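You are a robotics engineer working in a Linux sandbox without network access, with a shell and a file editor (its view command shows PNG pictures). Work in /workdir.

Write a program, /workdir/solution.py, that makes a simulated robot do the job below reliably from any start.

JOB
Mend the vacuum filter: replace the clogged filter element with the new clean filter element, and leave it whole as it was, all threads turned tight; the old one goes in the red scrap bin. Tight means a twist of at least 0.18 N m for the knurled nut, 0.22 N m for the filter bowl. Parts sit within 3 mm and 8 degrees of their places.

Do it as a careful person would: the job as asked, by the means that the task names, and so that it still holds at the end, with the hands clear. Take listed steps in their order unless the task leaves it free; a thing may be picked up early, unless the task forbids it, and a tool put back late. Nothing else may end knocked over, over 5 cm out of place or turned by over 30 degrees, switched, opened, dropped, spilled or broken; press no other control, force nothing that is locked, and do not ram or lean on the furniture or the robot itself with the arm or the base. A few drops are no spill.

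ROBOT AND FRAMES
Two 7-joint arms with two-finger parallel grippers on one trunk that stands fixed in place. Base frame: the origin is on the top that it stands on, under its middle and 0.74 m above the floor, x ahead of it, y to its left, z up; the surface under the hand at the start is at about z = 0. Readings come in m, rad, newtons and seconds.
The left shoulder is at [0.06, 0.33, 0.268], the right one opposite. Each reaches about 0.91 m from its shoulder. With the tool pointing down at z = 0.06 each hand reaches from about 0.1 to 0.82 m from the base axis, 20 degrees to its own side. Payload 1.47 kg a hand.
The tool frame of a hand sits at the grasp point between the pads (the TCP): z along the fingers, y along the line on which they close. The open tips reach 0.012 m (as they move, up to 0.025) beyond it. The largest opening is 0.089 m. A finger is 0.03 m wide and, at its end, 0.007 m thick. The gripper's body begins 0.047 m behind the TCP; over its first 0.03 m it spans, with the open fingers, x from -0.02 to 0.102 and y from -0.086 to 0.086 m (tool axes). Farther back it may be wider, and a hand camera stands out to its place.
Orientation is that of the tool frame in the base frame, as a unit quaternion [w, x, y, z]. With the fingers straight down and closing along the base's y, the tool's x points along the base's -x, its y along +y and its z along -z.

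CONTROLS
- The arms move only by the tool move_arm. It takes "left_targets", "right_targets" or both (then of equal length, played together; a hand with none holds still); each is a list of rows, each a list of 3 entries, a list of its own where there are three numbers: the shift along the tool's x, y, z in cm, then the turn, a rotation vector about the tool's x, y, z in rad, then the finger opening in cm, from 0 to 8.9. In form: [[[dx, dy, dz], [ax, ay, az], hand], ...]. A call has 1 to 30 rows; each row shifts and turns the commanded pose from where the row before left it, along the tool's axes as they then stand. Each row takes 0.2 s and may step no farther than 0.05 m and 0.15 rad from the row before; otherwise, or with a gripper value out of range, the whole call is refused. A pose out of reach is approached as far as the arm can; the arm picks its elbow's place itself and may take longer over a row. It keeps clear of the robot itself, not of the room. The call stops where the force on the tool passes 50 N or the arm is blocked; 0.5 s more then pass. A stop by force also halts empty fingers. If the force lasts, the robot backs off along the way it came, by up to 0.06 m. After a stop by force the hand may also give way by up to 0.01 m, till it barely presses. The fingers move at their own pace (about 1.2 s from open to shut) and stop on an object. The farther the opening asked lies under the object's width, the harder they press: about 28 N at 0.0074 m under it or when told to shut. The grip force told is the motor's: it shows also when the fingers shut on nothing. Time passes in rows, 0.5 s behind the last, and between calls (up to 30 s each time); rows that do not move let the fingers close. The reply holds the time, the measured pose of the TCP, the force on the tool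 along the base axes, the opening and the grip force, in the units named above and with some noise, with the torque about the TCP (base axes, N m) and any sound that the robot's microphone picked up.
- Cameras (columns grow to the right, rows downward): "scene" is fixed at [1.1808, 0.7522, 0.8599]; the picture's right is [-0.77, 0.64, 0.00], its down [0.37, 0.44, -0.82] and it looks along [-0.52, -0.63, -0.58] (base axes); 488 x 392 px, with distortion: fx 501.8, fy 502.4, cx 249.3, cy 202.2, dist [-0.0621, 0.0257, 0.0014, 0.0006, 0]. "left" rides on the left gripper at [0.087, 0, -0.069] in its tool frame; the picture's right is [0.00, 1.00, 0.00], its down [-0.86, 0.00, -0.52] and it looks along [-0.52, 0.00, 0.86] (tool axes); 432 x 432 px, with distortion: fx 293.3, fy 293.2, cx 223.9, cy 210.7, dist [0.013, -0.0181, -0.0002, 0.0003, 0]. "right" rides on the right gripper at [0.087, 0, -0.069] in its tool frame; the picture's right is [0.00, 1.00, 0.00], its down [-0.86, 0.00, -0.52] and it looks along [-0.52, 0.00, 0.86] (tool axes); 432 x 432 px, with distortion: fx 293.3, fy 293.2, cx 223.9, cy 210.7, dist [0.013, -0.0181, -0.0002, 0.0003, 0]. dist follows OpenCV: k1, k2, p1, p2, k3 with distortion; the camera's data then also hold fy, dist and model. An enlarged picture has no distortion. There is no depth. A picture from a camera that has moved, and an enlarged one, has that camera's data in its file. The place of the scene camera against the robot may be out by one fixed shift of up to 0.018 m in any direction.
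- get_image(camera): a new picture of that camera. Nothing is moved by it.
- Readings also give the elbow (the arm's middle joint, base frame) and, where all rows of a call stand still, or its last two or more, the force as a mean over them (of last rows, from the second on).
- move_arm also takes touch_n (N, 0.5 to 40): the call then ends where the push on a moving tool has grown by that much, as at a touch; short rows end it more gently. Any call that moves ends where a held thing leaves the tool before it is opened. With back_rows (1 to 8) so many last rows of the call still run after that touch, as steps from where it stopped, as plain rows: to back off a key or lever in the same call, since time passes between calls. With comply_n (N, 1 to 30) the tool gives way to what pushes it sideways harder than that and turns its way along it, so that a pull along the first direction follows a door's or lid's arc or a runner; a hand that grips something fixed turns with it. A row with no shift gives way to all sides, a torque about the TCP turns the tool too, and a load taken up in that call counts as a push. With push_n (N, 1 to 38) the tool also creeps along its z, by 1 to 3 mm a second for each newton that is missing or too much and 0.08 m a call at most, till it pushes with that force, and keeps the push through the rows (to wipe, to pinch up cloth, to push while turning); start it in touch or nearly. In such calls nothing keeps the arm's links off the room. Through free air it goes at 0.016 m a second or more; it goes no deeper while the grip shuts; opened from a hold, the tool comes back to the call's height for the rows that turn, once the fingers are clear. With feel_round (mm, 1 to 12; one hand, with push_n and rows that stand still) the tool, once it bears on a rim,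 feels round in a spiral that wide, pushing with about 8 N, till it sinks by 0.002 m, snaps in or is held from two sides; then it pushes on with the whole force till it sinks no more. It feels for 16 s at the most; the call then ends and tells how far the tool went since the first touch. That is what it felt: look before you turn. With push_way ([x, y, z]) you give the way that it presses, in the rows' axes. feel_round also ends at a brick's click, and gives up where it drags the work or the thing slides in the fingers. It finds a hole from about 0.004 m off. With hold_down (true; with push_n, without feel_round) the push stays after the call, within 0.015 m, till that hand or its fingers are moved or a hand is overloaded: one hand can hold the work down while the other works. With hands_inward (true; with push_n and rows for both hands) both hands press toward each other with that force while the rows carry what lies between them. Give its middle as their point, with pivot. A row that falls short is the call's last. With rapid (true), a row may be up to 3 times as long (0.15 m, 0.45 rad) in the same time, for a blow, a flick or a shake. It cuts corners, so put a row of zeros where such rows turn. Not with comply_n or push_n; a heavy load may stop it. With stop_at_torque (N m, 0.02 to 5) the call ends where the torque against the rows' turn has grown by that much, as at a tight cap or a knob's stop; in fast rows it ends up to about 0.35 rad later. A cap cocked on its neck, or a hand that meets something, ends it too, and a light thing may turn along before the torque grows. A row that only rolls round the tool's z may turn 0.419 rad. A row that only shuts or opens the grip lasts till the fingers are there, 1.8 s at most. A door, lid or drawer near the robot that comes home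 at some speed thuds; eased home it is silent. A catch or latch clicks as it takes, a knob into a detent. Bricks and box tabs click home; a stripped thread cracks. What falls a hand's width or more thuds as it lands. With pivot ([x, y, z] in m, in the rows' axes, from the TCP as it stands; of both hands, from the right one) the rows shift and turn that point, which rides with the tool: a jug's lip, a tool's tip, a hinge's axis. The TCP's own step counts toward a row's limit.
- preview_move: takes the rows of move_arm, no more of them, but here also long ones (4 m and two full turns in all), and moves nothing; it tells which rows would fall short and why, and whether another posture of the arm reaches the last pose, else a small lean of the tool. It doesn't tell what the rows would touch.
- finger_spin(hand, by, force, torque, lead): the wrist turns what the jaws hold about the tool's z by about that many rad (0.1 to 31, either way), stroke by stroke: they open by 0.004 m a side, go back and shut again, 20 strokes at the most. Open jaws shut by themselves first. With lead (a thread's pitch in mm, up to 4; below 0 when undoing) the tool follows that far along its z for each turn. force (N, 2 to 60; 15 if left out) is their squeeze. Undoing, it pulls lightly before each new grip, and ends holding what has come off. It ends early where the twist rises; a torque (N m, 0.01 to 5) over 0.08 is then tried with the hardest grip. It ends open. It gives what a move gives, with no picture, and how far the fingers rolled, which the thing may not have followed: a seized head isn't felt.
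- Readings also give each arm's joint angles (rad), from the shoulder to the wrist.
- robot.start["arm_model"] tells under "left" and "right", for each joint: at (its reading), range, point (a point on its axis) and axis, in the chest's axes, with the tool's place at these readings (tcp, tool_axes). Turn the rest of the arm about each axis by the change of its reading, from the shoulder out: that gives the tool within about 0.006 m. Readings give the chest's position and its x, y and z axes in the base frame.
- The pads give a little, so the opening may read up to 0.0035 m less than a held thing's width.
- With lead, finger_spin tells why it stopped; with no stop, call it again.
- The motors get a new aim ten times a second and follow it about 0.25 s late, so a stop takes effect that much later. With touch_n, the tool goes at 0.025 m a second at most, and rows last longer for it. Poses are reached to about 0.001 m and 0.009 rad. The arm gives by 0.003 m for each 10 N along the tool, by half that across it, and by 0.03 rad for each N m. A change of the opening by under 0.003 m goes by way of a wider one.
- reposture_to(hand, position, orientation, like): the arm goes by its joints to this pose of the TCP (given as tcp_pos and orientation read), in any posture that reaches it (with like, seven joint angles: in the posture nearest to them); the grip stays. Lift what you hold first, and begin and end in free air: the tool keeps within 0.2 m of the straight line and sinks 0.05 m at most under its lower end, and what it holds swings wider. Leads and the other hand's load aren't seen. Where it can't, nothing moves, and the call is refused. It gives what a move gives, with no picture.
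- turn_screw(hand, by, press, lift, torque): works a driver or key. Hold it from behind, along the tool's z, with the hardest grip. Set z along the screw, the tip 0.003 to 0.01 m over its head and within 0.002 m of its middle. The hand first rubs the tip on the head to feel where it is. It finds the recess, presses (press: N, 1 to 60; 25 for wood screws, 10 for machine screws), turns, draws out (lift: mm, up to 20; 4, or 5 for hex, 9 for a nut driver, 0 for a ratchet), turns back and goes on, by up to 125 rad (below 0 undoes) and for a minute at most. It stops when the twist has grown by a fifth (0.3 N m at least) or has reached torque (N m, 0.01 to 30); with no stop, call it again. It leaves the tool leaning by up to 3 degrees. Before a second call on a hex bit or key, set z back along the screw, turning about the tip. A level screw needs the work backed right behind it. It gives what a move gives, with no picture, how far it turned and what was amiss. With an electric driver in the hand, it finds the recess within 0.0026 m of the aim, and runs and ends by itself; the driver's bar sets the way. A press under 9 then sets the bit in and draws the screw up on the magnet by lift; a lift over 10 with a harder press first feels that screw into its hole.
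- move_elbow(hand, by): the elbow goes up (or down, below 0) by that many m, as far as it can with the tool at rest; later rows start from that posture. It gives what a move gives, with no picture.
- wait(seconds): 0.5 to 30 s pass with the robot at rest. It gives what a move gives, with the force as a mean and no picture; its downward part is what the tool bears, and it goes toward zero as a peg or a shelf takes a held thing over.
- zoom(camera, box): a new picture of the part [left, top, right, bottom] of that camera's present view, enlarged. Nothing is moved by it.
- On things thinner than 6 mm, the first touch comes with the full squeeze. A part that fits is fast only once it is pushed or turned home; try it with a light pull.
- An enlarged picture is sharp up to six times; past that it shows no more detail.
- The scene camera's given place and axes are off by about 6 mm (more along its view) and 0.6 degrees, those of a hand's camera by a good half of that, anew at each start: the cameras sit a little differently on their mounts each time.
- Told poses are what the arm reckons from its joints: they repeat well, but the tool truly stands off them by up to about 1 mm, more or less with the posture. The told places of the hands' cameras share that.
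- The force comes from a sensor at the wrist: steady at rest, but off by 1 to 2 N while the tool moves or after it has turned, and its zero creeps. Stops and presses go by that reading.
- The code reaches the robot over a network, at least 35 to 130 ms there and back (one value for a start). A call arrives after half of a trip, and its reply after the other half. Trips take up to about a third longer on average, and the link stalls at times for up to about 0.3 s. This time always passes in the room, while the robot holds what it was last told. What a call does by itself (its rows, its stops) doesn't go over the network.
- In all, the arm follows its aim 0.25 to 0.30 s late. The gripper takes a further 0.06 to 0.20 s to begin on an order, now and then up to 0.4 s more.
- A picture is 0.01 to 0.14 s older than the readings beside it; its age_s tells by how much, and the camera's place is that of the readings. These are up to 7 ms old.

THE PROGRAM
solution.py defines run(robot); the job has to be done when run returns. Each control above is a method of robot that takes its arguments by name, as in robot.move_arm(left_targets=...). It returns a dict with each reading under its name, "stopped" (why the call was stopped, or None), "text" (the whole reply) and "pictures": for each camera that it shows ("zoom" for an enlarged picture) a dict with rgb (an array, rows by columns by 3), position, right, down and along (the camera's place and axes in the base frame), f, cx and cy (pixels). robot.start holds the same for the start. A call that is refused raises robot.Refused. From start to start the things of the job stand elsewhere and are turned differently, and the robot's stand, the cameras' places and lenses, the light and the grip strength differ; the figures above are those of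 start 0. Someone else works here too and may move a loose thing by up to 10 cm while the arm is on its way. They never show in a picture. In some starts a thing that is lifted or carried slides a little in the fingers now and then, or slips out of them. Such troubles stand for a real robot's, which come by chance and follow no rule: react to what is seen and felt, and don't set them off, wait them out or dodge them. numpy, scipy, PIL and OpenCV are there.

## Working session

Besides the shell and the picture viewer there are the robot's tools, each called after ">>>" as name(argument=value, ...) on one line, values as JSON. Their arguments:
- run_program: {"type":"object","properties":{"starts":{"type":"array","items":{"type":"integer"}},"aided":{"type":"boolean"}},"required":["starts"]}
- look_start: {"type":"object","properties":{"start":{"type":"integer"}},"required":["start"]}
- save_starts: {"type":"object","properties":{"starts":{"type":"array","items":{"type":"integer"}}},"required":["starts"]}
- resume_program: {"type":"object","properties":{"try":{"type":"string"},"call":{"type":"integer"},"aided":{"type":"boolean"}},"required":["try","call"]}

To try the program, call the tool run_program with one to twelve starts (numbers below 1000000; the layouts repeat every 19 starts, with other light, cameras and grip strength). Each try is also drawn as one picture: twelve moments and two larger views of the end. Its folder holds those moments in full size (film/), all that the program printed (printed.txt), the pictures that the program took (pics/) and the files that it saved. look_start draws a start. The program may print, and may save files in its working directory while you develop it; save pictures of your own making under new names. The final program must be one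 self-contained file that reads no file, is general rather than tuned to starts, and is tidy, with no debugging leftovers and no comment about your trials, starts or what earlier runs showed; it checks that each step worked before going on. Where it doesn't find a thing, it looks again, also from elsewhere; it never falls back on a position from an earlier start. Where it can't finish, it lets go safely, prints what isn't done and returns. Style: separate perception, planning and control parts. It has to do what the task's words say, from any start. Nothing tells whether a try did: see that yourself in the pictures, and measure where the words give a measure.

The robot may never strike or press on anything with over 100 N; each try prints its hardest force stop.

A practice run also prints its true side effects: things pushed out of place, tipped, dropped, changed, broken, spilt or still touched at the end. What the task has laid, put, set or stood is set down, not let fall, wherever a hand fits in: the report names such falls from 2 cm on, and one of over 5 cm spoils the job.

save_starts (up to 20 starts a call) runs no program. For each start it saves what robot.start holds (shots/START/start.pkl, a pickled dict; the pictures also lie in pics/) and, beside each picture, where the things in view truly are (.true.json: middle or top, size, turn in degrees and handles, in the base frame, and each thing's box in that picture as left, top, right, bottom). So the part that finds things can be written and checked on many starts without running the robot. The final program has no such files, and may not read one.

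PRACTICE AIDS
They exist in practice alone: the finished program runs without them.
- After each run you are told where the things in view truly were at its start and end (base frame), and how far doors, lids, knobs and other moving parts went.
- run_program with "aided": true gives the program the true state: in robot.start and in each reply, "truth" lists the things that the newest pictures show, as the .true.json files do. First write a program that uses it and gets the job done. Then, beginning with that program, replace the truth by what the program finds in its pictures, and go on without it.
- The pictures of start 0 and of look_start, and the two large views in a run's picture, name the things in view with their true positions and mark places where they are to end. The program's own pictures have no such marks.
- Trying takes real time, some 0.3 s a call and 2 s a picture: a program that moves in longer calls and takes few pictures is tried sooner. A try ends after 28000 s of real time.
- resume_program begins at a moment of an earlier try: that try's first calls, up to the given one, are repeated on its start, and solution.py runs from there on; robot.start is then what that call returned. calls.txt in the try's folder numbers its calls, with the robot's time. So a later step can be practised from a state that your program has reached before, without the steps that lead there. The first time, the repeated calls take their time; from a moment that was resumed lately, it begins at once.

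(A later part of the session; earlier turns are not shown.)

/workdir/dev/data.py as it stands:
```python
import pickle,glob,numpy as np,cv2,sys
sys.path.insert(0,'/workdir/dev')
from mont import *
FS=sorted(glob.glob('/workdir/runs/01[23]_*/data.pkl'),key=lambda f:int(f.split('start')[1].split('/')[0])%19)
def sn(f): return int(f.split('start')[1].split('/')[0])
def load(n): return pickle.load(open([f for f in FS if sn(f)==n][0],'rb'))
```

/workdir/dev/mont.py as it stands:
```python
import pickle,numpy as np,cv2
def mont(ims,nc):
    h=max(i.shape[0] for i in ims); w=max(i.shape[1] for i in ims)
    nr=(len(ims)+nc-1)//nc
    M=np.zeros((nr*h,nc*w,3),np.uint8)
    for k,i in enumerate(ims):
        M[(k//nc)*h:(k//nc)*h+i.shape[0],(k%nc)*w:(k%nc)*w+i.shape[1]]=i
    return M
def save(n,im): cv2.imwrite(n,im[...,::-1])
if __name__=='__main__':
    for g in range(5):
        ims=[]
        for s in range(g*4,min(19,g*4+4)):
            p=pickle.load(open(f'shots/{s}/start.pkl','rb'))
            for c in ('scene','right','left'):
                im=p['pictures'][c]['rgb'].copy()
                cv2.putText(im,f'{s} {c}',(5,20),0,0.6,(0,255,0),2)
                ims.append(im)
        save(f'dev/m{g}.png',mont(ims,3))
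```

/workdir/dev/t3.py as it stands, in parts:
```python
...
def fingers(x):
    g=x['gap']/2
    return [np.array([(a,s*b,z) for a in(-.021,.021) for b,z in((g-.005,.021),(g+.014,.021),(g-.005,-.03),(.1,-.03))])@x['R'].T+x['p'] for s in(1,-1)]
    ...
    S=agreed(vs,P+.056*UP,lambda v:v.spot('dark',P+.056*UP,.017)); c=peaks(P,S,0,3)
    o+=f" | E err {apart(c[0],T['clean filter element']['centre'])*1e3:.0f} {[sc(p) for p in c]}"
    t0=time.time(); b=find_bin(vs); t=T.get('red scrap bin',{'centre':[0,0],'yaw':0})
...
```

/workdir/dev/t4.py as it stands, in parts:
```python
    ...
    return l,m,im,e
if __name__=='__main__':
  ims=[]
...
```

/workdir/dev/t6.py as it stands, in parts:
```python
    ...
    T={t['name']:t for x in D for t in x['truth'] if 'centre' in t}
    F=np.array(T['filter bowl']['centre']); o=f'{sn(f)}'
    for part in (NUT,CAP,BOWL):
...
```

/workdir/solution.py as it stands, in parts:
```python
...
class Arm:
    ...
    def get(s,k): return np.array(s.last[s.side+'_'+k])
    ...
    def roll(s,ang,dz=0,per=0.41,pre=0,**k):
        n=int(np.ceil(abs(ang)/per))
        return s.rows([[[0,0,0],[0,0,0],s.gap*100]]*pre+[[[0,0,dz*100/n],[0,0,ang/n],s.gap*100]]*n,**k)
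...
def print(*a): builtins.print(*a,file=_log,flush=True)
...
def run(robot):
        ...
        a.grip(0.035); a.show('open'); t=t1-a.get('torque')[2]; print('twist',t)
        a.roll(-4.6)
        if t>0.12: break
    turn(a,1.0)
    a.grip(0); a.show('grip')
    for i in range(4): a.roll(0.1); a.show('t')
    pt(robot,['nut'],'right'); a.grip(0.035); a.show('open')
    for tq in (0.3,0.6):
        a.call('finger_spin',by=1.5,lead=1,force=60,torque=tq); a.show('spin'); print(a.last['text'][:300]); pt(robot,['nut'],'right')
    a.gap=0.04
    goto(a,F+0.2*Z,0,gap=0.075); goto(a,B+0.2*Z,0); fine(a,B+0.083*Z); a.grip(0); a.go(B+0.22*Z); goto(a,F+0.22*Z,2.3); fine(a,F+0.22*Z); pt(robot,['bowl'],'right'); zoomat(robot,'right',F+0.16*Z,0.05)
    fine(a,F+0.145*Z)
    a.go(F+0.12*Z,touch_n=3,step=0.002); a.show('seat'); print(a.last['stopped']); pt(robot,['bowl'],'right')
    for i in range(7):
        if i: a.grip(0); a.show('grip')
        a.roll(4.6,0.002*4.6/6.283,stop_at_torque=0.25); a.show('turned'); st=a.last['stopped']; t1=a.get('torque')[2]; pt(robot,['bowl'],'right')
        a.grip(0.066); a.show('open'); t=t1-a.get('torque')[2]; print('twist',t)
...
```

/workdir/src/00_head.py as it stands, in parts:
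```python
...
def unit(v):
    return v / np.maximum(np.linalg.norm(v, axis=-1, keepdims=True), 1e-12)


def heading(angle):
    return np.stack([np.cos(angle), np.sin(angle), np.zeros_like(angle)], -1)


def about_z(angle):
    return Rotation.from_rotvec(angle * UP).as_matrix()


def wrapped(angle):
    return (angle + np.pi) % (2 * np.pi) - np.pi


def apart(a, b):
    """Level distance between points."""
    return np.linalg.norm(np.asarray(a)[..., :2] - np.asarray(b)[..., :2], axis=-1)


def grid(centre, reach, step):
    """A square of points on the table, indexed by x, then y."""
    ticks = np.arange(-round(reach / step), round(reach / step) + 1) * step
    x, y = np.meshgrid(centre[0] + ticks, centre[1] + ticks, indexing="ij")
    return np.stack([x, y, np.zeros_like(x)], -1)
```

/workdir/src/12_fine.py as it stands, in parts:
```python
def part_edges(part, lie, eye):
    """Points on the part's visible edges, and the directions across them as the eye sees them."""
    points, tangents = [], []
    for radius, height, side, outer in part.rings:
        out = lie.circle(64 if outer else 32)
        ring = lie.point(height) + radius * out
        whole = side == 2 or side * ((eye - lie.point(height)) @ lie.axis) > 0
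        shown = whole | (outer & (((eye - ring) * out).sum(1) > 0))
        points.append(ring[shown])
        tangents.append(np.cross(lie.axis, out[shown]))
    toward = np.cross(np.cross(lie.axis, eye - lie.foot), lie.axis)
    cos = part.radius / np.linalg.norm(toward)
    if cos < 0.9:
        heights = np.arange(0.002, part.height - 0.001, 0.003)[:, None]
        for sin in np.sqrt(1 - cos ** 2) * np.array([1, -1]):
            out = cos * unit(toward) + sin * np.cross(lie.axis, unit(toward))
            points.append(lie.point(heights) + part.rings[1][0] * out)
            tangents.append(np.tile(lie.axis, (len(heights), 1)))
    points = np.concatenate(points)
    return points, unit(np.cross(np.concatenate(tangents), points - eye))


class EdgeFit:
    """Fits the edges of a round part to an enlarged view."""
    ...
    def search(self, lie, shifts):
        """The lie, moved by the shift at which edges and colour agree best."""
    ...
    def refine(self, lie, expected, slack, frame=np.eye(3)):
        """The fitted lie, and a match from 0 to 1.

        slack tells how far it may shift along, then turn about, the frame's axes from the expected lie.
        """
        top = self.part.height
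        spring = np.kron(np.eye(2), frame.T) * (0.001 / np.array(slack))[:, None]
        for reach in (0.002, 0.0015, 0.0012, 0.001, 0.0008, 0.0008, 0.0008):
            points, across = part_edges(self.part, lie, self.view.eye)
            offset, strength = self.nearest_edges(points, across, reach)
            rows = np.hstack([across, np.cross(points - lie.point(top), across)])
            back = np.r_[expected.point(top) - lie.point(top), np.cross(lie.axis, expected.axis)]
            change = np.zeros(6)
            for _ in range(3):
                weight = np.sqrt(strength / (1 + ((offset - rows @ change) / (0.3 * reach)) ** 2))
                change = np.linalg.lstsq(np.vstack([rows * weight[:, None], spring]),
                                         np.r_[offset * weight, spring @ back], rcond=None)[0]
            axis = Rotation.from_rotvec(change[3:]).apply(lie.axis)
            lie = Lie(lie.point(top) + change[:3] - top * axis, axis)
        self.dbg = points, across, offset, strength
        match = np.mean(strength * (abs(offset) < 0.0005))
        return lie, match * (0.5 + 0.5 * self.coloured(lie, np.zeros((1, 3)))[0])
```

View /workdir/dev/m.png

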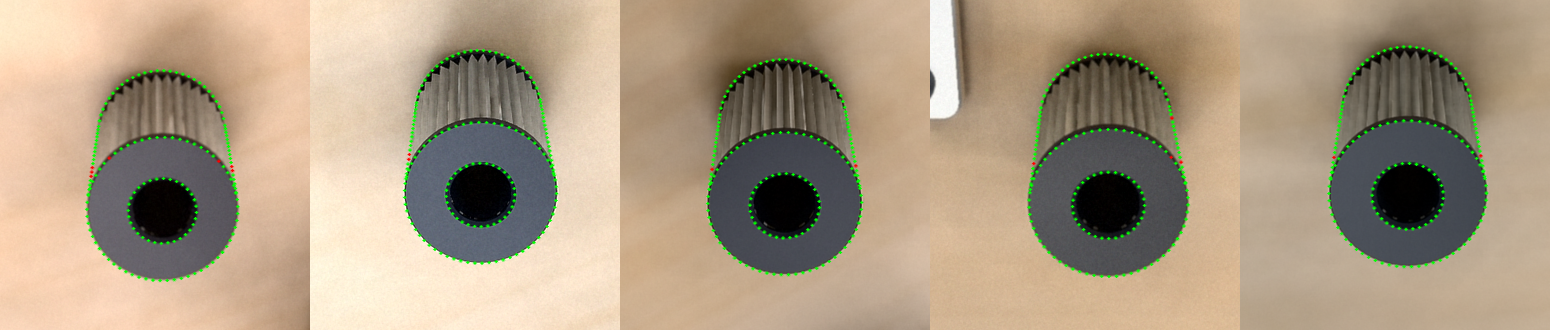

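```bash
cd /workdir; cat > src/05_shapes.py <<'E'

# ======================================================================== shapes

@dataclass(frozen=True)
class Part:
    """A round part of the filter. Heights on it count from its foot."""
    name: str
    colour: str
    radius: float
    height: float
    seat: float         # height of its foot over the table when it is fitted
    hold: float         # height on it for the middle of the pads
    rings: tuple        # circular edges: radius, height, side that shows all of it (0: both), is it an outer one
    faces: tuple        # circles on which its colour shows: radius, height
    pitch: float = 0.0
    travel: float = 0.0  # length of its thread
    tight: float = 0.0   # least twist in N m


BOWL = Part("filter bowl", "drab", 0.0278, 0.092, 0.042, 0.07,
            rings=((0.0278, 0.0, 0, True), (0.0278, 0.0159, 0, True),
                   (0.0261, 0.0908, 0, True), (0.0239, 0.0853, 0, False)),
            faces=((0.02, 0.005), (0.02, 0.05), (0.02, 0.09)), pitch=0.002, travel=0.006, tight=0.22)
NUT = Part("knurled nut", "gold", 0.0126, 0.016, 0.106, 0.0135,
           rings=((0.012, 0.016, 1, True), (0.0126, 0.015, 1, True), (0.0126, 0.0048, -1, True),
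                  (0.0042, 0.016, 1, False), (0.0035, 0.015, 1, False), (0.004, 0.0, -1, False)),
           faces=((0.007, 0.016), (0.011, 0.016)), pitch=0.001, travel=0.0055, tight=0.18)
CAP = Part("baffle cap", "blue", 0.02035, 0.012, 0.094, 0.0135,
           rings=((0.02035, 0.011, 1, True), (0.02035, 0.0, -1, True), (0.0043, 0.012, 1, False),
                  (0.0178, 0.0, -1, False), (0.0035, 0.004, -1, False)),
           faces=((0.009, 0.012), (0.018, 0.012)))
NEW = Part("clean element", "drab", 0.01705, 0.056, 0.042, 0.045,
           rings=((0.01705, 0.056, 1, True), (0.01705, 0.0, -1, True),
                  (0.0077, 0.056, 1, False), (0.0077, 0.0, -1, False)),
           faces=((0.01, 0.056), (0.015, 0.056)))
OLD = replace(NEW, name="clogged element")

STUD_TOP = 0.113
BIN_RIM, BIN_FLOOR = 0.075, 0.003
BIN_OUTSIDE, BIN_INSIDE = (0.051, -0.085, 0.085), (0.037, -0.047, 0.071)   # half width, front, back
BIN_OUTLINES = {0.0: (0.041, -0.047, 0.075), 0.04: (0.046, -0.083, 0.079), 0.073: (0.05, -0.05, 0.084)}

SHOULDERS = {"left": np.array([0.06, 0.33, 0.268]), "right": np.array([0.06, -0.33, 0.268])}
WIDE_OPEN = 0.089
PAD, TIP = 0.013, 0.025     # middle of the pads and end of the fingers, beyond the TCP


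def outside_box(points, box):
    """Signed level distance of points, given in the bin's axes, from one of its rectangles."""
    width, front, back = box
    return np.max([abs(points[..., 0]) - width, front - points[..., 1], points[..., 1] - back], 0)


def hand_balls(gap):
    """Balls (x, y, z, radius) in the tool frame that fill the hand."""
    balls = [(0.08, 0, -0.078, 0.03), (0.04, 0, -0.085, 0.025), (0, 0, -0.07, 0.024),
             (0, 0, -0.12, 0.048), (-0.01, 0, -0.18, 0.055), (0, 0, -0.26, 0.07)]
    for side in (1, -1):
        balls += [(x, side * (gap / 2 + out), z, 0.007)
                  for x in (-0.009, 0.009) for out, z in ((0.002, 0.018), (0.005, 0.003), (0.009, -0.012))]
        balls += [(0, side * (gap / 2 + 0.012), -0.035, 0.017), (0, side * (gap / 2 + 0.024), -0.067, 0.02)]
    return np.array(balls)


def finger_corners(gap):
    """Corners, in the tool frame, of a hull round each finger."""
    sides = ((gap / 2 - 0.005, TIP), (gap / 2 + 0.014, TIP), (gap / 2 - 0.005, -0.03), (gap / 2 + 0.055, -0.03))
    return np.array([[(x, side * y, z) for x in (-0.021, 0.021) for y, z in sides] for side in (1, -1)])


@dataclass(frozen=True, eq=False)
class Lie:
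    """How a part lies: its foot, and the direction from there to its top."""
    foot: np.ndarray
    axis: np.ndarray

    def point(self, height):
        return self.foot + height * self.axis

    def circle(self, count):
        """Unit vectors round the axis."""
        u = unit(np.cross(self.axis, np.eye(3)[np.argmin(abs(self.axis))]))
        angle = np.arange(count)[:, None] * 2 * np.pi / count
        return np.cos(angle) * u + np.sin(angle) * np.cross(self.axis, u)

    def skin(self, part):
        """Points on the part's mantle."""
        return np.concatenate([self.point(h) + part.radius * self.circle(12) for h in np.linspace(0, part.height, 3)])


@dataclass(frozen=True, eq=False)
class Pose:
    """A pose of the tool: its camera is on the side given by yaw, and tilt swings the fingers that way."""
    pos: np.ndarray
    yaw: float
    tilt: float = 0.0

    @cached_property
    def axes(self):
        x = np.cos(self.tilt) * heading(self.yaw) + np.sin(self.tilt) * UP
        z = np.sin(self.tilt) * heading(self.yaw) - np.cos(self.tilt) * UP
        return np.column_stack([x, np.cross(z, x), z])

    def at(self, z):
        return replace(self, pos=at(self.pos, z))

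    def moved(self, shift):
        return replace(self, pos=self.pos + shift)

    def screwed(self, centre, angle, rise):
        """Turned anticlockwise about the upright line through the centre, and raised."""
        return Pose(centre + about_z(angle) @ (self.pos - centre) + rise * UP, self.yaw + angle, self.tilt)

    def steps_to(self, other, step=0.04):
        """Poses along the way to the other one, each within one row of the last."""
        turn = abs(other.yaw - self.yaw) + abs(other.tilt - self.tilt)
        rolls = self.tilt == other.tilt == 0
        count = int(np.ceil(max(np.linalg.norm(other.pos - self.pos) / step, turn / (0.416 if rolls else 0.14), 1)))
        return [Pose(self.pos + s * (other.pos - self.pos), self.yaw + s * (other.yaw - self.yaw),
                     self.tilt + s * (other.tilt - self.tilt)) for s in np.arange(1, count + 1) / count]


def pose_with(tool_point, place, yaw, tilt=0.0):
    """The pose that brings a point of the tool frame to a place."""
    pose = Pose(place, yaw, tilt)
    return pose.moved(-pose.axes @ tool_point)

E
cat > src/10_coarse.py <<'E'

# ======================================================================== perception

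class View:
    """A picture with its camera, and its pixels sorted by colour against the wooden table."""

    def __init__(self, picture, shift=0.0, hidden=()):
        self.rgb = np.asarray(picture["rgb"])
        self.eye = np.array(picture["position"]) + shift
        self.axes = np.array([picture[k] for k in ("right", "down", "along")], float)
        self.focal = np.array([picture["f"], picture.get("fy", picture["f"])])
        self.middle = np.array([picture["cx"], picture["cy"]])
        self.dist = picture.get("dist")
        self.clear = np.ones(self.rgb.shape[:2], np.uint8)
        for corners in hidden:
            cv2.fillConvexPoly(self.clear, cv2.convexHull(self.project(corners)[0].astype(np.int32)), 0)

    def project(self, points):
        """Pixels and depths of points."""
        local = (points - self.eye) @ self.axes.T
        depth = np.maximum(local[..., 2], 1e-3)
        flat = local[..., :2] / depth[..., None]
        if self.dist is not None:
            r2 = np.minimum((flat ** 2).sum(-1, keepdims=True), 1.3)
            flat = flat * (1 + self.dist[0] * r2 + self.dist[1] * r2 ** 2)
        return flat * self.focal + self.middle, depth

    def shows(self, colour, points):
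        """Whether each point is in sight and has that colour."""
        height, width = self.clear.shape
        u, v = np.moveaxis(np.rint(self.project(points)[0]).astype(int), -1, 0)
        inside = (u >= 0) & (u < width) & (v >= 0) & (v < height)
        u, v = np.clip(u, 0, width - 1), np.clip(v, 0, height - 1)
        return self.colours[colour][v, u] & inside & (self.clear[v, u] > 0)

    @cached_property
    def colours(self):
        rgb = cv2.GaussianBlur(self.rgb.astype(np.float32), (0, 0), 0.8)
        r, g, b = np.moveaxis(np.log(rgb + 12), -1, 0)
        warm = r - b
        yellow = 2 * g - r - b - 0.3 * (warm - 0.2)
        light = rgb.mean(-1)
        woody = (warm > 0.2) & (warm < 0.6) & (abs(yellow) < 0.07) & (light > 70)
        wood_warm, wood_light = 0.35, 170.0
        if woody.mean() > 0.04:
            wood_warm, wood_light = np.median(warm[woody]), np.median(light[woody])
            yellow = yellow - np.median(yellow[woody])
        red = (yellow < -0.22) & (warm > 0)
        blue = (warm < wood_warm - 0.75) & (rgb[..., 2] > 0.5 * wood_light)
        dark = (light < 0.45 * wood_light) & ~red & ~blue
        wood = (warm > 0.65 * wood_warm - 0.02) & (warm < wood_warm + 0.35) & (abs(yellow + 0.02) < 0.08) & ~dark
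        gold = (yellow > 0.08) & (warm > 0.45 * wood_warm) & (rgb[..., 0] > 0.45 * wood_light)
        return {"any": np.ones_like(red), "wood": wood, "red": red, "blue": blue, "dark": dark, "gold": gold,
                "drab": ~(wood | red | blue | gold)}

    def share(self, colour, points, radius):
        """How much of a square of that half width round each point has the colour."""
        pixels, depth = self.project(points)
        half = (radius * self.focal[0] / depth)[..., None]
        size = self.clear.shape[::-1]
        u0, v0 = np.moveaxis(np.clip(np.rint(pixels - half), 0, size).astype(int), -1, 0)
        u1, v1 = np.moveaxis(np.clip(np.rint(pixels + half) + 1, 0, size).astype(int), -1, 0)
        hits, seen = (t[v1, u1] - t[v0, u1] - t[v1, u0] + t[v0, u0]
                      for t in (cv2.integral(self.colours[colour] * self.clear), cv2.integral(self.clear)))
        return hits / np.maximum(seen, 1)

    def spot(self, colour, points, radius):
        """How much each point looks like the middle of a lone spot of that colour and radius."""
        return self.share(colour, points, 0.7 * radius) - self.share(colour, points, 2.4 * radius)


def agreed(views, points, score):
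    """The mean score over the views that show each point; few views count for less."""
    seen = [view.shows("any", points) for view in views]
    return sum(s * score(view) for s, view in zip(seen, views)) / (sum(seen) + 1.0)


def peaks(points, score, least, count):
    """The best separate maxima of a score."""
    found = []
    while len(found) < count and score.max() > least:
        found.append(points[np.unravel_index(score.argmax(), score.shape)])
        score = np.where(apart(points, found[-1]) < 0.03, least, score)
    return found


def bare_table(views, points):
    """Where some view sees wood on a grid of points."""
    return ndimage.binary_opening(np.any([view.shows("wood", points) for view in views], 0), np.ones((3, 3)))


def find_filter(views):
    """Likely places of the filter: a gold nut on a blue cap over a dark body, with bare table around."""
    points = grid((0.35, 0.0), 0.7, 0.005)
    look = agreed(views, points + 0.11 * UP, lambda view: (
        view.spot("gold", points + (NUT.seat + NUT.height) * UP, NUT.radius)
        + view.share("blue", points + 0.1 * UP, 0.02) - view.share("blue", points + 0.1 * UP, 0.05)
        + 0.5 * view.share("dark", points + 0.035 * UP, 0.03)))
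    bare = bare_table(views, points).astype(float)
    island = ndimage.uniform_filter(bare, 41) - 2 * ndimage.uniform_filter(bare, 11)
    return peaks(points, look * np.clip(island / 0.45, 0.3, 1), 0.12, 3)


def find_loose(views, part, points):
    """A score for the part standing or lying alone on the table at each point."""
    middles = points + max(part.height - part.radius, part.height / 2) * UP
    return agreed(views, middles, lambda view: view.spot(part.colour, middles, part.radius)
                  * np.minimum(1, 0.2 + 2 * view.share("wood", middles, 2.5 * part.radius)))


def find_bin(views):
    """Middle and yaw of the scrap bin, or None: its outlines lie on red, with no red just beyond."""
    points = grid((0.35, 0.0), 0.8, 0.01)
    red = agreed(views, points, lambda view: view.spot("red", points + 0.035 * UP, 0.06)
                 * view.share("red", points + 0.005 * UP, 0.02))
    best, found = 0.17, None
    step, margin = 0.002, 55
    for rough in peaks(points, red, 0.08, 2):
        near = grid(rough, 0.17, step)
        layers = {z: agreed(views, near + z * UP, lambda view: 1.0 * view.shows("red", near + z * UP)
                            - view.shows("wood", near + z * UP)).astype(np.float32) for z in BIN_OUTLINES}
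        for yaw in np.arange(0, 2 * np.pi, np.radians(4)):
            local = grid((0, 0), margin * step, step) @ about_z(yaw)
            fit = 0
            for z, outline in BIN_OUTLINES.items():
                outside = outside_box(local, outline)
                stencil = np.exp(-(outside / 0.008) ** 2) * np.where(outside < 0, 1.0, -0.6)
                stencil = (stencil / stencil[stencil > 0].sum()).astype(np.float32)
                fit = fit + cv2.matchTemplate(layers[z], stencil, cv2.TM_CCORR) / len(layers)
            i, j = np.unravel_index(fit.argmax(), fit.shape)
            if fit[i, j] > best:
                best, found = fit[i, j], (near[i + margin, j + margin], yaw)
    return found
E
python3 - <<'E'
s=open('/workdir/src/12_fine.py').read()
s=s.replace("whole = side == 2 or side * ((eye - lie.point(height)) @ lie.axis) > 0","whole = side * ((eye - lie.point(height)) @ lie.axis) >= 0")
s=s.replace("part.rings[1][0] * out","part.radius * out")
s=s.replace("heights = np.arange(0.002, part.height - 0.001, 0.003)[:, None]","ends = [ring[1] for ring in part.rings if ring[3]]\n        heights = np.arange(min(ends) + 0.002, max(ends) - 0.001, 0.003)[:, None]")
s=s.replace("        self.dbg = points, across, offset, strength\n","")
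s+='''

FIXED, FREE = 1e-5, 1.0


def fit_standing(view, part, foot, reach, unsure=0.0):
    """Lie and match of an upright part whose foot is within reach of the given one; its height may be unsure."""
    guess = Lie(foot, UP)
    fit = EdgeFit(view, part, guess.point(part.height))
    level = grid((0, 0), reach, 0.001).reshape(-1, 3)
    depths = np.unique([-unsure, 0, unsure])
    lie = fit.search(guess, np.concatenate([level + d * unit(foot - view.eye) for d in depths]))
    return fit.refine(lie, guess, [FREE, FREE, max(unsure, FIXED), FIXED, FIXED, FIXED])


def fit_on_stud(view, part, stud):
    """Lie and match of a part that sits at some height on the filter."""
    guess = Lie(at(stud, part.seat), UP)
    fit = EdgeFit(view, part, guess.point(part.height))
    shifts = np.array(list(product((-0.001, 0, 0.001), (-0.001, 0, 0.001), np.arange(-0.001, 0.016, 0.0007))))
    play = FIXED if part.pitch else 0.002
    return fit.refine(fit.search(guess, shifts), guess, [play, play, FREE, FIXED, FIXED, FIXED])


def fit_held(view, part, expected, tool_axes):
    """Lie and match of a part between the fingers, where it may have slid or swung."""
    fit = EdgeFit(view, part, expected.point(part.height))
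    ticks = np.arange(-0.012, 0.0121, 0.001)
    shifts = np.array([(x, 0, z) for x, z in product(ticks, ticks + 0.005)]) @ tool_axes.T
    best = fit.refine(fit.search(expected, shifts), expected, [0.003, 0.001, 0.003, FIXED, FIXED, FIXED], tool_axes)
    bar = best[1] + 0.05
    for swing in (0.0, -0.15, 0.15, -0.35, 0.35):
        axis = Rotation.from_rotvec(swing * tool_axes[:, 1]).apply(expected.axis)
        guess = fit.search(Lie(expected.point(part.hold) - part.hold * axis, axis), shifts)
        lie, match = fit.refine(guess, guess, [0.003, 0.001, 0.003, FIXED, FREE, FIXED], tool_axes)
        if match > bar and lie.axis @ expected.axis < np.cos(0.035):
            best, bar = (lie, match), match
    return best

'''
open('/workdir/src/12_fine.py','w').write(s)
E
cat > src/20_planning.py <<'E'

# ======================================================================== planning

SWINGS = np.linspace(-2.4, 2.4, 17)     # yaws of the tool, from the way that the arm points


def bearing(side, point):
    """The way that the arm points when it works at the point."""
    x, y, _ = point - SHOULDERS[side]
    return float(np.arctan2(y, x))


def spare_reach(side, places, tool_z=-UP):
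    """How far each place of the TCP is from being too far off, or too near, for the arm."""
    flange = places - 0.247 * tool_z - SHOULDERS[side]
    along = flange @ tool_z
    across = np.linalg.norm(flange - along[..., None] * tool_z, axis=-1)
    return np.minimum(0.644 - np.hypot(along, across - 0.076), apart(places, SHOULDERS[side]) - 0.17)


def lookout(side, point, swing):
    """A pose high over the point, or as near to that as the arm comfortably gets."""
    way = bearing(side, point)
    distance = np.clip(apart(point, SHOULDERS[side]), 0.3, 0.58)
    return Pose(at(SHOULDERS[side] + distance * heading(way), 0.32), way + swing)


def passing_gap(part):
    """A finger gap that passes round the part."""
    return 2 * part.radius + 0.019


def upright_tilt(grip):
    """The tilt of the tool at which a part, lying so in the tool frame, is upright."""
    tilt = float(np.arctan2(grip.axis[0], -grip.axis[2]))
    return tilt if abs(tilt) > 0.025 else 0.0


class Bench:
    """What is known of the table and the things on it, and the choice of poses and ways among them."""

    def __init__(self, views, stud):
        self.stud = stud
        self.bin = None
        self.fitted = [OLD, CAP, NUT, BOWL]
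        self.loose = {}
        self.cells = grid((0.35, 0.0), 0.8, 0.005)
        self.bare = bare_table(views, self.cells) | (apart(self.cells, stud) < 0.08)
        self.clutter = None

    def map_clutter(self):
        """Whatever is neither bare table nor a known thing counts as clutter: leaflet, wall, table's edge."""
        self.bare |= outside_box(self.in_bin_axes(self.cells), BIN_OUTSIDE) < 0.025
        for lie in self.loose.values():
            self.bare |= apart(self.cells, lie.foot) < 0.035
        self.bare |= ndimage.binary_closing(self.bare, np.ones((3, 3)))
        self.clutter = 0.005 * (ndimage.distance_transform_edt(self.bare) - ndimage.distance_transform_edt(~self.bare))

    def in_bin_axes(self, points):
        return (points - self.bin[0]) @ about_z(self.bin[1])

    def from_clutter(self, points):
        index = np.moveaxis((points[..., :2] - self.cells[0, 0, :2]) / 0.005, -1, 0)
        return ndimage.map_coordinates(self.clutter, index, order=1, mode="nearest")

    def filter_top(self):
        return max([STUD_TOP] + [part.seat + part.height for part in self.fitted])

    def posts(self, but=None):
        """Upright cylinders (middle, radius, height) round the filter, the loose parts and the robot's feet."""
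        posts = [(self.stud, 0.073, 0.014), (self.stud, 0.055, 0.05), (self.stud, 0.028, self.filter_top()),
                 (np.zeros(3), 0.05, 0.12), (np.array([0.04, 0, 0]), 0.035, 0.12), (np.array([-0.05, 0, 0]), 0.05, 0.5)]
        posts += [(shoulder, 0.07, 0.35) for shoulder in SHOULDERS.values()]
        for part, lie in self.loose.items():
            if part is not but:
                skin, middle = lie.skin(part), lie.point(part.height / 2)
                posts.append((middle, apart(skin, middle).max(), skin[:, 2].max()))
        return posts

    def clearance(self, points, but=None):
        """Distance of points from everything but the table top and the named part."""
        z, clutter, local = points[..., 2], self.from_clutter(points), self.in_bin_axes(points)
        sides = [(apart(points, middle) - radius, z - top) for middle, radius, top in self.posts(but)]
        sides.append((np.maximum(outside_box(local, BIN_OUTSIDE), -outside_box(local, BIN_INSIDE)), z - BIN_RIM))
        gaps = [np.where((a > 0) & (b > 0), np.hypot(a, b), np.maximum(a, b)) for a, b in sides]
        slope = np.max([clutter, 0.37 * (z - 0.03) + 0.93 * clutter, z - 0.27], 0)
        return np.min(gaps + [slope], 0)

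    def room(self, places, axes, balls, but=None, enough=0.025):
        """The least clearance of the balls for each place of the tool; more all round counts a little."""
        gaps = self.clearance(places[..., None, :] + balls[:, :3] @ axes.T, but) - balls[:, 3]
        return np.minimum(gaps.min(-1), enough) + 0.05 * (np.minimum(gaps, 0.05).mean(-1) - 0.05)

    def route(self, side, start, goal, balls):
        """Waypoints up, across and down, as low as leaves room."""
        def merit(way):
            steps = way[0].steps_to(way[1], 0.02)
            room = min(self.room(p.pos, p.axes, balls, enough=0.015) for p in steps)
            short = min(min(spare_reach(side, p.pos, p.axes[:, 2]) for p in way[:2]), 0)
            return room + 3 * short - 0.02 * (way[0].pos[2] + way[1].pos[2])
        return max(([start.at(max(z, start.pos[2])), goal.at(max(z, goal.pos[2])), goal]
                    for z in np.arange(0.12, 0.41, 0.02)), key=merit)

    def free_spot(self, part, sides):
        """A place near the filter where the part can stand clear of everything, in easy reach of those arms."""
        spots = grid(self.stud, 0.35, 0.01)
        gaps = [self.from_clutter(spots) - 0.04, outside_box(self.in_bin_axes(spots), BIN_OUTSIDE) - 0.015]
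        gaps += [apart(spots, middle) - radius - min(0.4 * top, 0.05) for middle, radius, top in self.posts(part)]
        room = np.minimum(np.min(gaps, 0) - part.radius - 0.4 * part.height, 0.03)
        reach = np.minimum(np.min([spare_reach(side, spots + 0.15 * UP) for side in sides], 0), 0.11)
        merit = 5 * room + 2 * reach + 10 * np.minimum(reach - 0.01, 0) - apart(spots, self.stud)
        return spots[np.unravel_index(merit.argmax(), merit.shape)]

    def poses_at(self, side, tool_point, place, balls, part, tilts, swing):
        """Poses that bring a point of the tool to a place, with their merits, best first."""
        options = []
        for turn, tilt in product(SWINGS, tilts):
            pose = pose_with(tool_point, place, bearing(side, place) + turn, tilt)
            if spare_reach(side, np.array([pose.pos, pose.pos + 0.1 * UP]), pose.axes[:, 2]).min() > 0:
                room = self.room(pose.pos, pose.axes, balls, part)
                options.append((room - 0.0005 * abs(turn - swing) - 0.06 * abs(tilt), pose))
        return sorted(options, key=lambda option: -option[0])

    def bin_poses(self, side, grip, tilts):
        """Poses that stand the gripped old element in the bin, or hold it just over its floor, best first."""
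        local = np.array(list(product(np.linspace(-0.015, 0.015, 5), np.linspace(-0.025, 0.045, 8), (0, 0.007, 0.014, 0.028))))
        places = local @ about_z(self.bin[1]).T + self.bin[0]
        skin = grip.skin(OLD)
        balls = np.vstack([hand_balls(2 * OLD.radius + 0.008), np.c_[skin, np.zeros(len(skin))]])
        options = []
        for turn, tilt in product(np.linspace(-2.4, 2.4, 25), tilts):
            pose = pose_with(grip.point(OLD.height / 2), np.zeros(3), bearing(side, self.bin[0]) + turn, tilt)
            tools = places + at(pose.pos, BIN_FLOOR - (skin @ pose.axes[2]).min())
            reach = np.minimum(*(spare_reach(side, tools + z * UP, pose.axes[:, 2]) for z in (0, 0.09)))
            if reach.max() > 0:
                merit = (self.room(tools, pose.axes, balls, OLD, 0.015) - 0.5 * local[:, 2] + 0.2 * np.minimum(reach, 0.02)
                         - 0.005 * tilt - 0.02 * abs(tilt - upright_tilt(grip)) - 0.0003 * abs(turn) - (reach < 0))
                options.append((merit.max(), replace(pose, pos=tools[merit.argmax()])))
        return sorted(options, key=lambda option: -option[0])

    def scrap_plans(self):
        """For each arm that reaches the bin, best first: merit, arm, and the tilt to take the old element with."""
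        plans = []
        for side in SHOULDERS:
            merits = []
            for tilt in (0.0, 0.2, 0.35, 0.5, 0.6, 0.7, 0.8):
                up = Pose(np.zeros(3), 0.0, tilt).axes[2]
                grip = Lie(PAD * UP - OLD.hold * up, up)
                merits += [(merit, side, tilt) for merit, _ in self.bin_poses(side, grip, [tilt])[:1]]
            plans += sorted(merits)[-1:]
        return sorted(plans, reverse=True)

E
cat > src/30_control.py <<'E'

# ======================================================================== control

class Trouble(Exception):
    """A step did not work."""


class Dropped(Trouble):
    """The part has left the fingers."""


class Arm:
    """One arm with its gripper and camera. It keeps track of the pose that the robot was last told."""

    def __init__(self, robot, side):
        self.robot, self.side = robot, side
        self.reading = robot.start
        self.gap = WIDE_OPEN
        self.part = self.grip = None
        self.stud = None
        self.parked = False
        self.eye_shift = np.zeros(3)
        self.home = bearing(side, self.place)
        self.lens = dict(robot.start["pictures"][side])
        self.lens["position"] = np.array(self.lens["position"]) - self.place
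        for key in ("position", "right", "down", "along"):
            self.lens[key] = np.array(self.lens[key]) @ self.axes
        self.adopt_measured()

    def read(self, name):
        return np.array(self.reading[f"{self.side}_{name}"], float)

    @property
    def place(self):
        return self.read("tcp_pos")

    @property
    def axes(self):
        return Rotation.from_quat(np.roll(self.read("orientation"), -1)).as_matrix()

    @property
    def wrist(self):
        """The last joint's angle, counted like yaw."""
        return self.read("joint angles")[6] * (1 if self.side == "left" else -1)

    @property
    def swing(self):
        return self.pose.yaw - bearing(self.side, self.pose.pos)

    def adopt_measured(self):
        """Go on from where the tool is measured to be."""
        axes = self.told_axes = self.axes
        near = bearing(self.side, self.place) + self.wrist
        yaw = near + wrapped(np.arctan2(axes[0, 1], -axes[1, 1]) - near)
        tilt = np.arctan2(axes[2, 0], -axes[2, 2])
        self.pose = Pose(self.place, yaw, tilt if abs(tilt) > 0.025 else 0.0)

    def rows(self, poses, gap):
        place, axes, rows = self.pose.pos, self.told_axes, []
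        for pose in poses:
            turn = Rotation.from_matrix(axes.T @ pose.axes).as_rotvec()
            rows.append([np.round(100 * (pose.pos - place) @ axes, 5).tolist(), np.round(turn, 7).tolist(), round(100 * gap, 2)])
            place, axes = pose.pos, pose.axes
        return rows

    def steps(self, goals, step):
        poses = [] if np.allclose(self.told_axes, self.pose.axes) else [self.pose]
        for start, goal in zip((self.pose, *goals), goals):
            if not (np.allclose(start.pos, goal.pos) and np.allclose((start.yaw, start.tilt), (goal.yaw, goal.tilt))):
                poses += start.steps_to(goal, step)
        return poses or [self.pose]

    def can_go(self, *goals):
        poses = self.steps(goals, 0.08)
        poses = poses[::-1][::len(poses) // 30 + 1][::-1]
        try:
            return "every row is in reach" in self.robot.preview_move(**{f"{self.side}_targets": self.rows(poses, self.gap)})
        except self.robot.Refused:
            return False

    def move(self, *goals, step=0.04, loaded=False, **options):
        """Go through the poses. True if a touch or twist that was asked for ended the move."""
        poses = self.steps(goals, step)
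        self.parked = False
        while poses:
            batch, poses = poses[:30], poses[30:]
            self.reading = self.robot.move_arm(**{f"{self.side}_targets": self.rows(batch, self.gap)}, **options)
            self.pose, self.told_axes = batch[-1], batch[-1].axes
            stopped = self.reading["stopped"]
            miss = np.linalg.norm(self.place - self.pose.pos) + 0.05 * np.linalg.norm(self.axes - self.told_axes)
            if stopped and "touch_n" in options and apart(self.place, self.pose.pos) < 0.003:
                self.pose = self.pose.at(self.place[2])
            elif stopped or "push_n" in options or miss > (0.008 if loaded else 0.0025):
                self.adopt_measured()
            if self.part and not self.holds(self.part):
                part, self.part = self.part, None
                raise Dropped(f"the {part.name} slipped out of the fingers")
            if stopped and options or "push_n" in options:
                return True
            if stopped or miss > 0.01:
                raise Trouble(f"the {self.side} arm did not get where it was sent")
        return False

    def settle(self):
        """Trim the told pose until the measured one is where it was meant to be."""
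        wanted = self.pose.pos
        for _ in range(3):
            if apart(self.place, wanted) < 0.0003:
                break
            self.move(self.pose.moved(0.8 * at(wanted - self.place, 0)))

    def lower(self, z, force=4):
        """Go straight down to that height. True if something was touched first."""
        return self.move(self.pose.at(z), step=0.005, touch_n=force)

    def open(self, gap):
        self.part, self.gap = None, gap
        self.move(loaded=True)

    def holds(self, part):
        return abs(self.read("finger_gap") - 2 * part.radius) < 0.0045

    def shut(self, part):
        self.gap = 2 * part.radius - 0.01
        self.move(loaded=True)
        if not self.holds(part) or self.read("finger_force") < 8:
            self.move(loaded=True)
        if not self.holds(part):
            self.open(passing_gap(part))
            raise Trouble(f"the fingers did not close on the {part.name}")

    def take(self, part, lie):
        """Note that the part, lying so, is now in the hand."""
        axis = unit((lie.axis @ self.axes) * [1, 0, 1])
        self.part, self.grip = part, Lie(((lie.foot - self.place) @ self.axes) * [1, 0, 1], axis)

    def held(self):
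        return Lie(self.place + self.axes @ self.grip.foot, self.axes @ self.grip.axis)

    def balls(self):
        """Balls that fill the hand and what it holds."""
        if not self.part:
            return hand_balls(self.gap)
        skin = self.grip.skin(self.part)
        return np.vstack([hand_balls(passing_gap(self.part)), np.c_[skin, np.zeros(len(skin))]])

    def use_tool(self, name, **arguments):
        self.reading = getattr(self.robot, name)(hand=self.side, **arguments)
        self.adopt_measured()

    def raise_elbow(self):
        """Bring the elbow back over the line from shoulder to hand, if it has strayed."""
        across = heading(bearing(self.side, self.place) + np.pi / 2)
        if abs((self.read("elbow") - SHOULDERS[self.side]) @ across) > 0.04:
            self.use_tool("move_elbow", by=0.2)

    def park(self):
        """Stand the arm up over its own foot, out of the other arm's way."""
        if not self.parked:
            over, top = (Pose(at(SHOULDERS[self.side] + out * heading(self.home), z), self.home)
                         for out, z in ((0.3, 0.57), (0.22, 0.63)))
            way = [lookout(self.side, self.place, self.swing)] if self.place[2] < 0.3 else []
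            self.move(*way, over, top, step=0.048)
            self.parked = True

    def picture(self):
        hidden = list(finger_corners(float(self.read("finger_gap"))) @ self.axes.T + self.place)
        if self.part:
            hidden.append(self.held().skin(self.part))
        picture = self.robot.get_image(camera=self.side)["pictures"][self.side]
        return View(picture, self.axes @ self.eye_shift, hidden)

    def close_up(self, points, margin):
        """An enlarged view of the points and that much around them."""
        lens = View(self.lens, self.eye_shift)
        pixels, depths = lens.project((points - self.place) @ self.axes)
        size = min(lens.clear.shape)
        half = np.clip(np.ptp(pixels, axis=0).max() / 2 + margin * lens.focal[0] / depths.mean(), size / 12, size / 2)
        middle = np.clip((pixels.min(0) + pixels.max(0)) / 2, half, size - half)
        box = np.rint(np.r_[middle - half, middle + half]).astype(int).tolist()
        return View(self.robot.zoom(camera=self.side, box=box)["pictures"]["zoom"], self.axes @ self.eye_shift)

E
cat > src/40_job.py <<'E'

STROKE = 5.4    # turn of the wrist between two grips on a thread


def convincing(part, match):
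    return match > (0.4 if part is BOWL else 0.5)


class Job:
    """The steps of the repair. One arm works at a time while the other stands clear."""

    def __init__(self, robot):
        self.arms = {side: Arm(robot, side) for side in SHOULDERS}
        self.arm = self.main = self.bench = None

    def steps(self):
        steps = [("find the filter, the clean element and the bin", self.survey)]
        steps += [(f"take off the {part.name}", lambda part=part: self.remove(part)) for part in (BOWL, NUT, CAP)]
        steps += [("put the clogged element in the bin", self.scrap)]
        return steps + [(f"fit the {part.name}", lambda part=part: self.install(part)) for part in (NEW, CAP, NUT, BOWL)]

    # ---- getting about

    def use(self, side):
        """Work with that arm from now on."""
        for arm in self.arms.values():
            if arm.side != side:
                arm.park()
        self.arm = self.arms[side]
        return self.arm

    def way_to(self, goal):
        return self.bench.route(self.arm.side, self.arm.pose, goal, self.arm.balls())

    def travel(self, goal):
        self.arm.move(*self.way_to(goal))

    def over(self, pose):
        """The pose raised so far that hand and load are above the loose things."""
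        balls = self.arm.balls()
        return pose.at(max(pose.pos[2], 0.1 - (balls[:, :3] @ pose.axes[2] - balls[:, 3]).min()))

    def first_reachable(self, options):
        for _, pose in options[:25]:
            if self.arm.can_go(*self.way_to(self.over(pose)), pose):
                return pose
        return None

    def withdraw(self):
        """Go straight up, clear of the loose things and, when over it, of the filter."""
        arm = self.arm
        high = self.over(arm.pose.at(0)).pos[2]
        if apart(arm.place, self.bench.stud) < 0.06:
            high += self.bench.filter_top() - 0.1 + 0.014
        if high > arm.pose.pos[2]:
            arm.move(arm.pose.at(high), step=0.025)

    # ---- finding things

    def look_round(self, arm, pose):
        """Three wide views, a third of a turn apart, starting from that pose."""
        arm.gap, views = arm.gap if arm.part else WIDE_OPEN, []
        way = -np.copysign(2.1, pose.yaw - bearing(arm.side, pose.pos))
        for i in range(3):
            if i or pose is not arm.pose:
                arm.move(replace(pose, yaw=pose.yaw + i * way))
            views.append(arm.picture())
        return views

    def look_over(self, point):
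        return self.look_round(self.arm, lookout(self.arm.side, point, np.copysign(2.1, self.arm.swing)))

    def survey(self):
        views = [view for arm in self.arms.values() for view in self.look_round(arm, arm.pose)]
        scrap_bin = find_bin(views)
        for stud in find_filter(views):
            things = np.array([stud, stud, scrap_bin[0] if scrap_bin else stud])
            self.main = min(SHOULDERS, key=lambda side: ((apart(things, SHOULDERS[side]) - 0.43) ** 4).sum())
            arm = self.use(self.main)
            arm.move(replace(arm.pose, yaw=bearing(arm.side, arm.place) - np.copysign(2.1, arm.swing)))
            views += self.look_over(stud)
            stud = at(min(find_filter(views[-3:]) or [stud], key=lambda place: apart(place, stud)), NUT.seat)
            nut, match = fit_standing(arm.close_up(Lie(stud, UP).skin(NUT), 0.025), NUT, stud, 0.02, 0.007)
            if match > 0.45:
                break
        else:
            raise Trouble("the filter is not in sight")
        self.bench = bench = Bench(views, at(nut.foot, 0))
        bench.bin = find_bin(views)
        points = grid(bench.stud, 0.5, 0.005)
        score = find_loose(views, NEW, points) * (apart(points, bench.stud) > 0.06)
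        for place in peaks(points, score, 0.1, 1):
            bench.loose[NEW] = Lie(place, UP)
        bench.map_clutter()
        self.calibrate()
        bench.stud = arm.stud

    def calibrate(self):
        """Look at the filter from three sides: that gives its axis, and how the camera sits on the hand."""
        arm, bench = self.arm, self.bench
        part = [part for part in bench.fitted if part is not BOWL][-1]
        foot = at(bench.stud, part.seat)
        arm.gap, rows, seen = WIDE_OPEN, [], []
        for swing in np.copysign(2.1, arm.swing) * np.array([1, 0, -1]):
            self.travel(Pose(at(foot, bench.filter_top() + 0.03), bearing(arm.side, foot) + swing))
            if not swing:
                arm.raise_elbow()
            lie, match = fit_standing(arm.close_up(Lie(foot, UP).skin(part), 0.025), part, foot, 0.024, 0.007)
            if match > 0.45:
                rows.append(np.c_[np.eye(3)[:, :2], -arm.axes])
                seen.append(lie.foot - part.seat * UP)
        if len(seen) < 2:
            raise Trouble("the top of the filter is not to be made out")
        rows, seen = np.vstack(rows), np.concatenate(seen)
        answer = np.linalg.lstsq(rows, seen, rcond=None)[0]
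        if abs(rows @ answer - seen).max() > 0.0015:
            raise Trouble("the views of the filter disagree")
        arm.stud, arm.eye_shift = at(answer, 0), arm.eye_shift + answer[2:]

    def see_fitted(self, part):
        """How the part sits on the filter."""
        arm = self.arm
        view = arm.close_up(Lie(at(arm.stud, part.seat + 0.004), UP).skin(part), 0.01)
        lie, match = fit_on_stud(view, part, arm.stud)
        if not convincing(part, match):
            raise Trouble(f"the {part.name} is not seen straight on the filter")
        return lie

    def see_loose(self, part, reach):
        """Measure the part where it is thought to stand. False if it is not there."""
        old = self.bench.loose[part]
        unsure = 0.007 if self.arm.stud is None else 0.0
        lie, match = fit_standing(self.arm.close_up(old.skin(part), reach + 0.004), part, old.foot, reach, unsure)
        if convincing(part, match):
            self.bench.loose[part] = Lie(at(lie.foot, 0), UP)
        return convincing(part, match)

    def see_held(self):
        """Measure how the part now sits in the fingers."""
        arm = self.arm
        lie, match = fit_held(arm.close_up(arm.held().skin(arm.part), 0.01), arm.part, arm.held(), arm.axes)
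        if convincing(arm.part, match):
            arm.take(arm.part, lie)

    def seek(self, part, near):
        """Look for a part that is not where it was."""
        arm, bench = self.arm, self.bench
        bench.loose.pop(part, None)
        self.withdraw()
        views = self.look_over(near)
        points = grid(near, 0.3, 0.004)
        score = find_loose(views, part, points) * (bench.clearance(points + 0.01 * UP) > 0)
        for place in peaks(points, score, 0.08, 3):
            bench.loose[part] = Lie(place, UP)
            self.travel(lookout(arm.side, place, arm.swing))
            if self.see_loose(part, 0.025):
                return
        raise Trouble(f"the {part.name} is not to be found")

    # ---- on the table

    def pick_up(self, part, sides, tilts=(0.0,)):
        """Take the part from the table with one of those arms."""
        bench = self.bench
        for _ in range(4):
            lie = bench.loose[part]
            options = {side: bench.poses_at(side, PAD * UP, lie.point(part.hold), hand_balls(passing_gap(part)),
                                            part, tilts, 2.4 if part.pitch else self.arm.swing) for side in sides}
            for side in filter(options.get, sides):
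                arm = self.use(side)
                pose = self.first_reachable(options[side])
                if pose:
                    break
            else:
                raise Trouble(f"the {part.name} is out of reach")
            arm.gap = passing_gap(part)
            self.travel(self.over(pose))
            if not self.see_loose(part, 0.022):
                self.seek(part, lie.foot)
                continue
            arm.move(self.over(pose.moved(bench.loose[part].foot - lie.foot)))
            touched = arm.lower(pose.pos[2]) and arm.place[2] > pose.pos[2] + 0.003
            if touched or not self.see_loose(part, 0.006):
                self.withdraw()
                continue
            goal = pose.moved(bench.loose[part].foot - lie.foot)
            if apart(goal.pos, arm.place) > 0.0006:
                arm.move(arm.pose.moved(at(goal.pos - arm.place, 0)))
            arm.shut(part)
            arm.take(part, bench.loose.pop(part))
            return
        raise Trouble(f"the {part.name} could not be picked up")

    def put_aside(self):
        """Stand the held part on a free spot of the table."""
        arm, bench, part = self.arm, self.bench, self.arm.part
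        spot = bench.free_spot(part, [arm.side])
        pose = self.first_reachable(bench.poses_at(arm.side, arm.grip.foot, spot, arm.balls(), part,
                                                   [upright_tilt(arm.grip)], arm.swing))
        if not pose:
            raise Trouble(f"there is no place for the {part.name}")
        self.travel(self.over(pose))
        self.see_held()
        arm.lower(arm.pose.pos[2] - arm.held().skin(part)[:, 2].min() - 0.004, 3)
        bench.loose[part] = Lie(at(arm.held().foot, 0), UP)
        arm.open(passing_gap(part))
        self.withdraw()

    def drop_in_bin(self):
        arm, bench = self.arm, self.bench
        tilts = [upright_tilt(arm.grip)]
        pose = self.first_reachable(bench.bin_poses(arm.side, arm.grip, tilts))
        self.travel(self.over(pose))
        self.see_held()
        find_bin([arm.picture()])
        arm.lower(pose.pos[2] - 0.004, 3)
        arm.open(2 * OLD.radius + 0.01)
        self.withdraw()
        arm.picture()

    # ---- on the filter

    def grip_pose(self, part, foot_z, yaw, tilt=0.0):
        return pose_with(PAD * UP, at(self.arm.stud, foot_z + part.hold), yaw, tilt)

    def regrip(self, part, way):
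        """Open, wind the wrist back for a stroke that way (+1 undoes), and grip again. Gives the part's height."""
        arm = self.arm
        if arm.gap < 2 * part.radius:
            arm.open(2 * part.radius + 0.011)
        arm.move(Pose(at(arm.stud, arm.pose.pos[2]), self.middle_yaw() - way * STROKE / 2))
        foot_z = self.see_fitted(part).foot[2]
        arm.move(self.grip_pose(part, foot_z, arm.pose.yaw))
        arm.shut(part)
        return foot_z

    def middle_yaw(self):
        """The yaw over the filter at which the wrist is in the middle of its range."""
        arm = self.arm
        return bearing(arm.side, arm.stud) + arm.swing - 1.06 * arm.wrist

    def unscrew(self, part):
        """Turn the part off under a light pull, until it follows a lift."""
        arm = self.arm
        lead = part.pitch * STROKE / (2 * np.pi)
        heights = []
        for _ in range(14):
            heights.append(self.regrip(part, 1))
            start = arm.pose
            if len(heights) > 2 and heights[-1] - heights[-3] < 0.6 * lead and heights[-1] < part.seat + part.travel / 2:
                arm.use_tool("finger_spin", by=-2.0, force=60, lead=-1000 * part.pitch)
                heights = []
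                continue
            slow = [start.screwed(arm.stud, turn, 0) for turn in np.arange(0.06, 0.5, 0.06)] if len(heights) == 1 else []
            end = start.screwed(arm.stud, STROKE, lead)
            arm.move(*slow, (slow or [start])[-1].moved(0.0015 * UP), end.moved(0.0015 * UP), loaded=True)
            if heights[-1] + lead > part.seat + 0.7 * part.travel:
                if not arm.move(end.moved(0.0065 * UP), step=0.0025, touch_n=4, loaded=True):
                    arm.take(part, Lie(at(arm.place, arm.place[2] - start.pos[2] + heights[-1]), UP))
                    return
            arm.move(end, loaded=True)
        raise Trouble(f"the {part.name} does not come off its thread")

    def take_off(self, part, tilt=0.0):
        """Lift the topmost part off the filter."""
        arm, bench = self.arm, self.bench
        if arm.stud is None:
            self.calibrate()
        swing = -2.4 if part.pitch else 0.0 if part is OLD else np.clip(arm.swing, -2, 2)
        pose = self.grip_pose(part, part.seat, bearing(arm.side, arm.stud) + swing, tilt)
        arm.gap = passing_gap(part)
        self.travel(pose.at(bench.filter_top() + 0.04))
        lie = self.see_fitted(part)
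        z = pose.pos[2] + lie.foot[2] - part.seat
        if arm.lower(z, 6) and arm.place[2] > z + 0.003:
            raise Trouble(f"the fingers do not get round the {part.name}")
        if part.pitch:
            self.unscrew(part)
        else:
            arm.shut(part)
            arm.take(part, lie)
        bench.fitted.remove(part)
        self.withdraw()

    def put_on(self):
        """Bring the held part down over the stud until it rests on its seat or on the start of its thread."""
        arm, bench, part = self.arm, self.bench, self.arm.part
        yaw = bearing(arm.side, arm.stud) + (2.4 if part.pitch else arm.swing)
        entry, rest = bench.filter_top(), part.seat + part.travel

        def foot_at(z):
            return pose_with(arm.grip.foot, at(arm.stud, z), yaw, upright_tilt(arm.grip))

        self.travel(foot_at(entry + 0.016))
        for attempt in range(4):
            self.see_held()
            arm.move(foot_at(entry + 0.003))
            if entry - rest > 0.03:
                arm.lower(foot_at(rest + 0.012).pos[2])
            arm.settle()
            arm.lower(foot_at(rest - 0.005).pos[2], 3 if part.pitch else 7)
            if arm.held().foot[2] < rest + 0.0012:
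                bench.fitted.append(part)
                return
            arm.move(foot_at(entry + 0.01))
        raise Trouble(f"the {part.name} does not go on")

    def wind_up(self, part):
        """Turn on in small steps from a fresh grip. Gives the greatest twist that the part bore."""
        arm = self.arm
        rest, most = arm.read("torque")[2], 0.0
        for i in range(9):
            arm.move(arm.pose.screwed(arm.stud, -0.1, 0), loaded=True)
            most = max(most, arm.read("torque")[2] - rest)
            if most > 1.75 * part.tight or i > 1 and most < 0.8 * part.tight:
                break
        return most

    def screw_down(self, part):
        """Turn the held part down its thread until it is seated and tight."""
        arm = self.arm
        lead = part.pitch * STROKE / (2 * np.pi)
        start, count = arm.pose.moved(-0.0005 * UP), 36 if arm.pose.tilt else 12
        arm.move(*(start.screwed(arm.stud, -4.8 * s, -0.6 * lead * s) for s in np.linspace(0, 1, count + 1)),
                 loaded=True, stop_at_torque=0.25)
        arm.part, stopped = None, False
        for _ in range(14):
            high = self.regrip(part, -1) - part.seat
            if stopped or high < 0.0002:
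                if self.wind_up(part) > 1.4 * part.tight:
                    return
            start = arm.pose
            turn = self.middle_yaw() - STROKE / 2 - start.yaw
            stopped = arm.move(start.screwed(arm.stud, turn, -np.clip(high, 0, lead)), loaded=True, stop_at_torque=0.25)
        raise Trouble(f"the {part.name} does not get tight")

    # ---- whole steps

    def remove(self, part):
        self.use(self.main)
        self.take_off(part)
        self.put_aside()

    def scrap(self):
        plans = self.bench.scrap_plans()
        _, side, tilt = max(plans, key=lambda plan: plan[0] + 0.005 * (plan[1] == self.main))
        if spare_reach(self.main, self.bench.loose[NEW].point(0.1)) < 0.03:
            self.use(next(s for s in SHOULDERS if s != self.main))
            self.calibrate()
        self.use(side)
        self.take_off(OLD, tilt)
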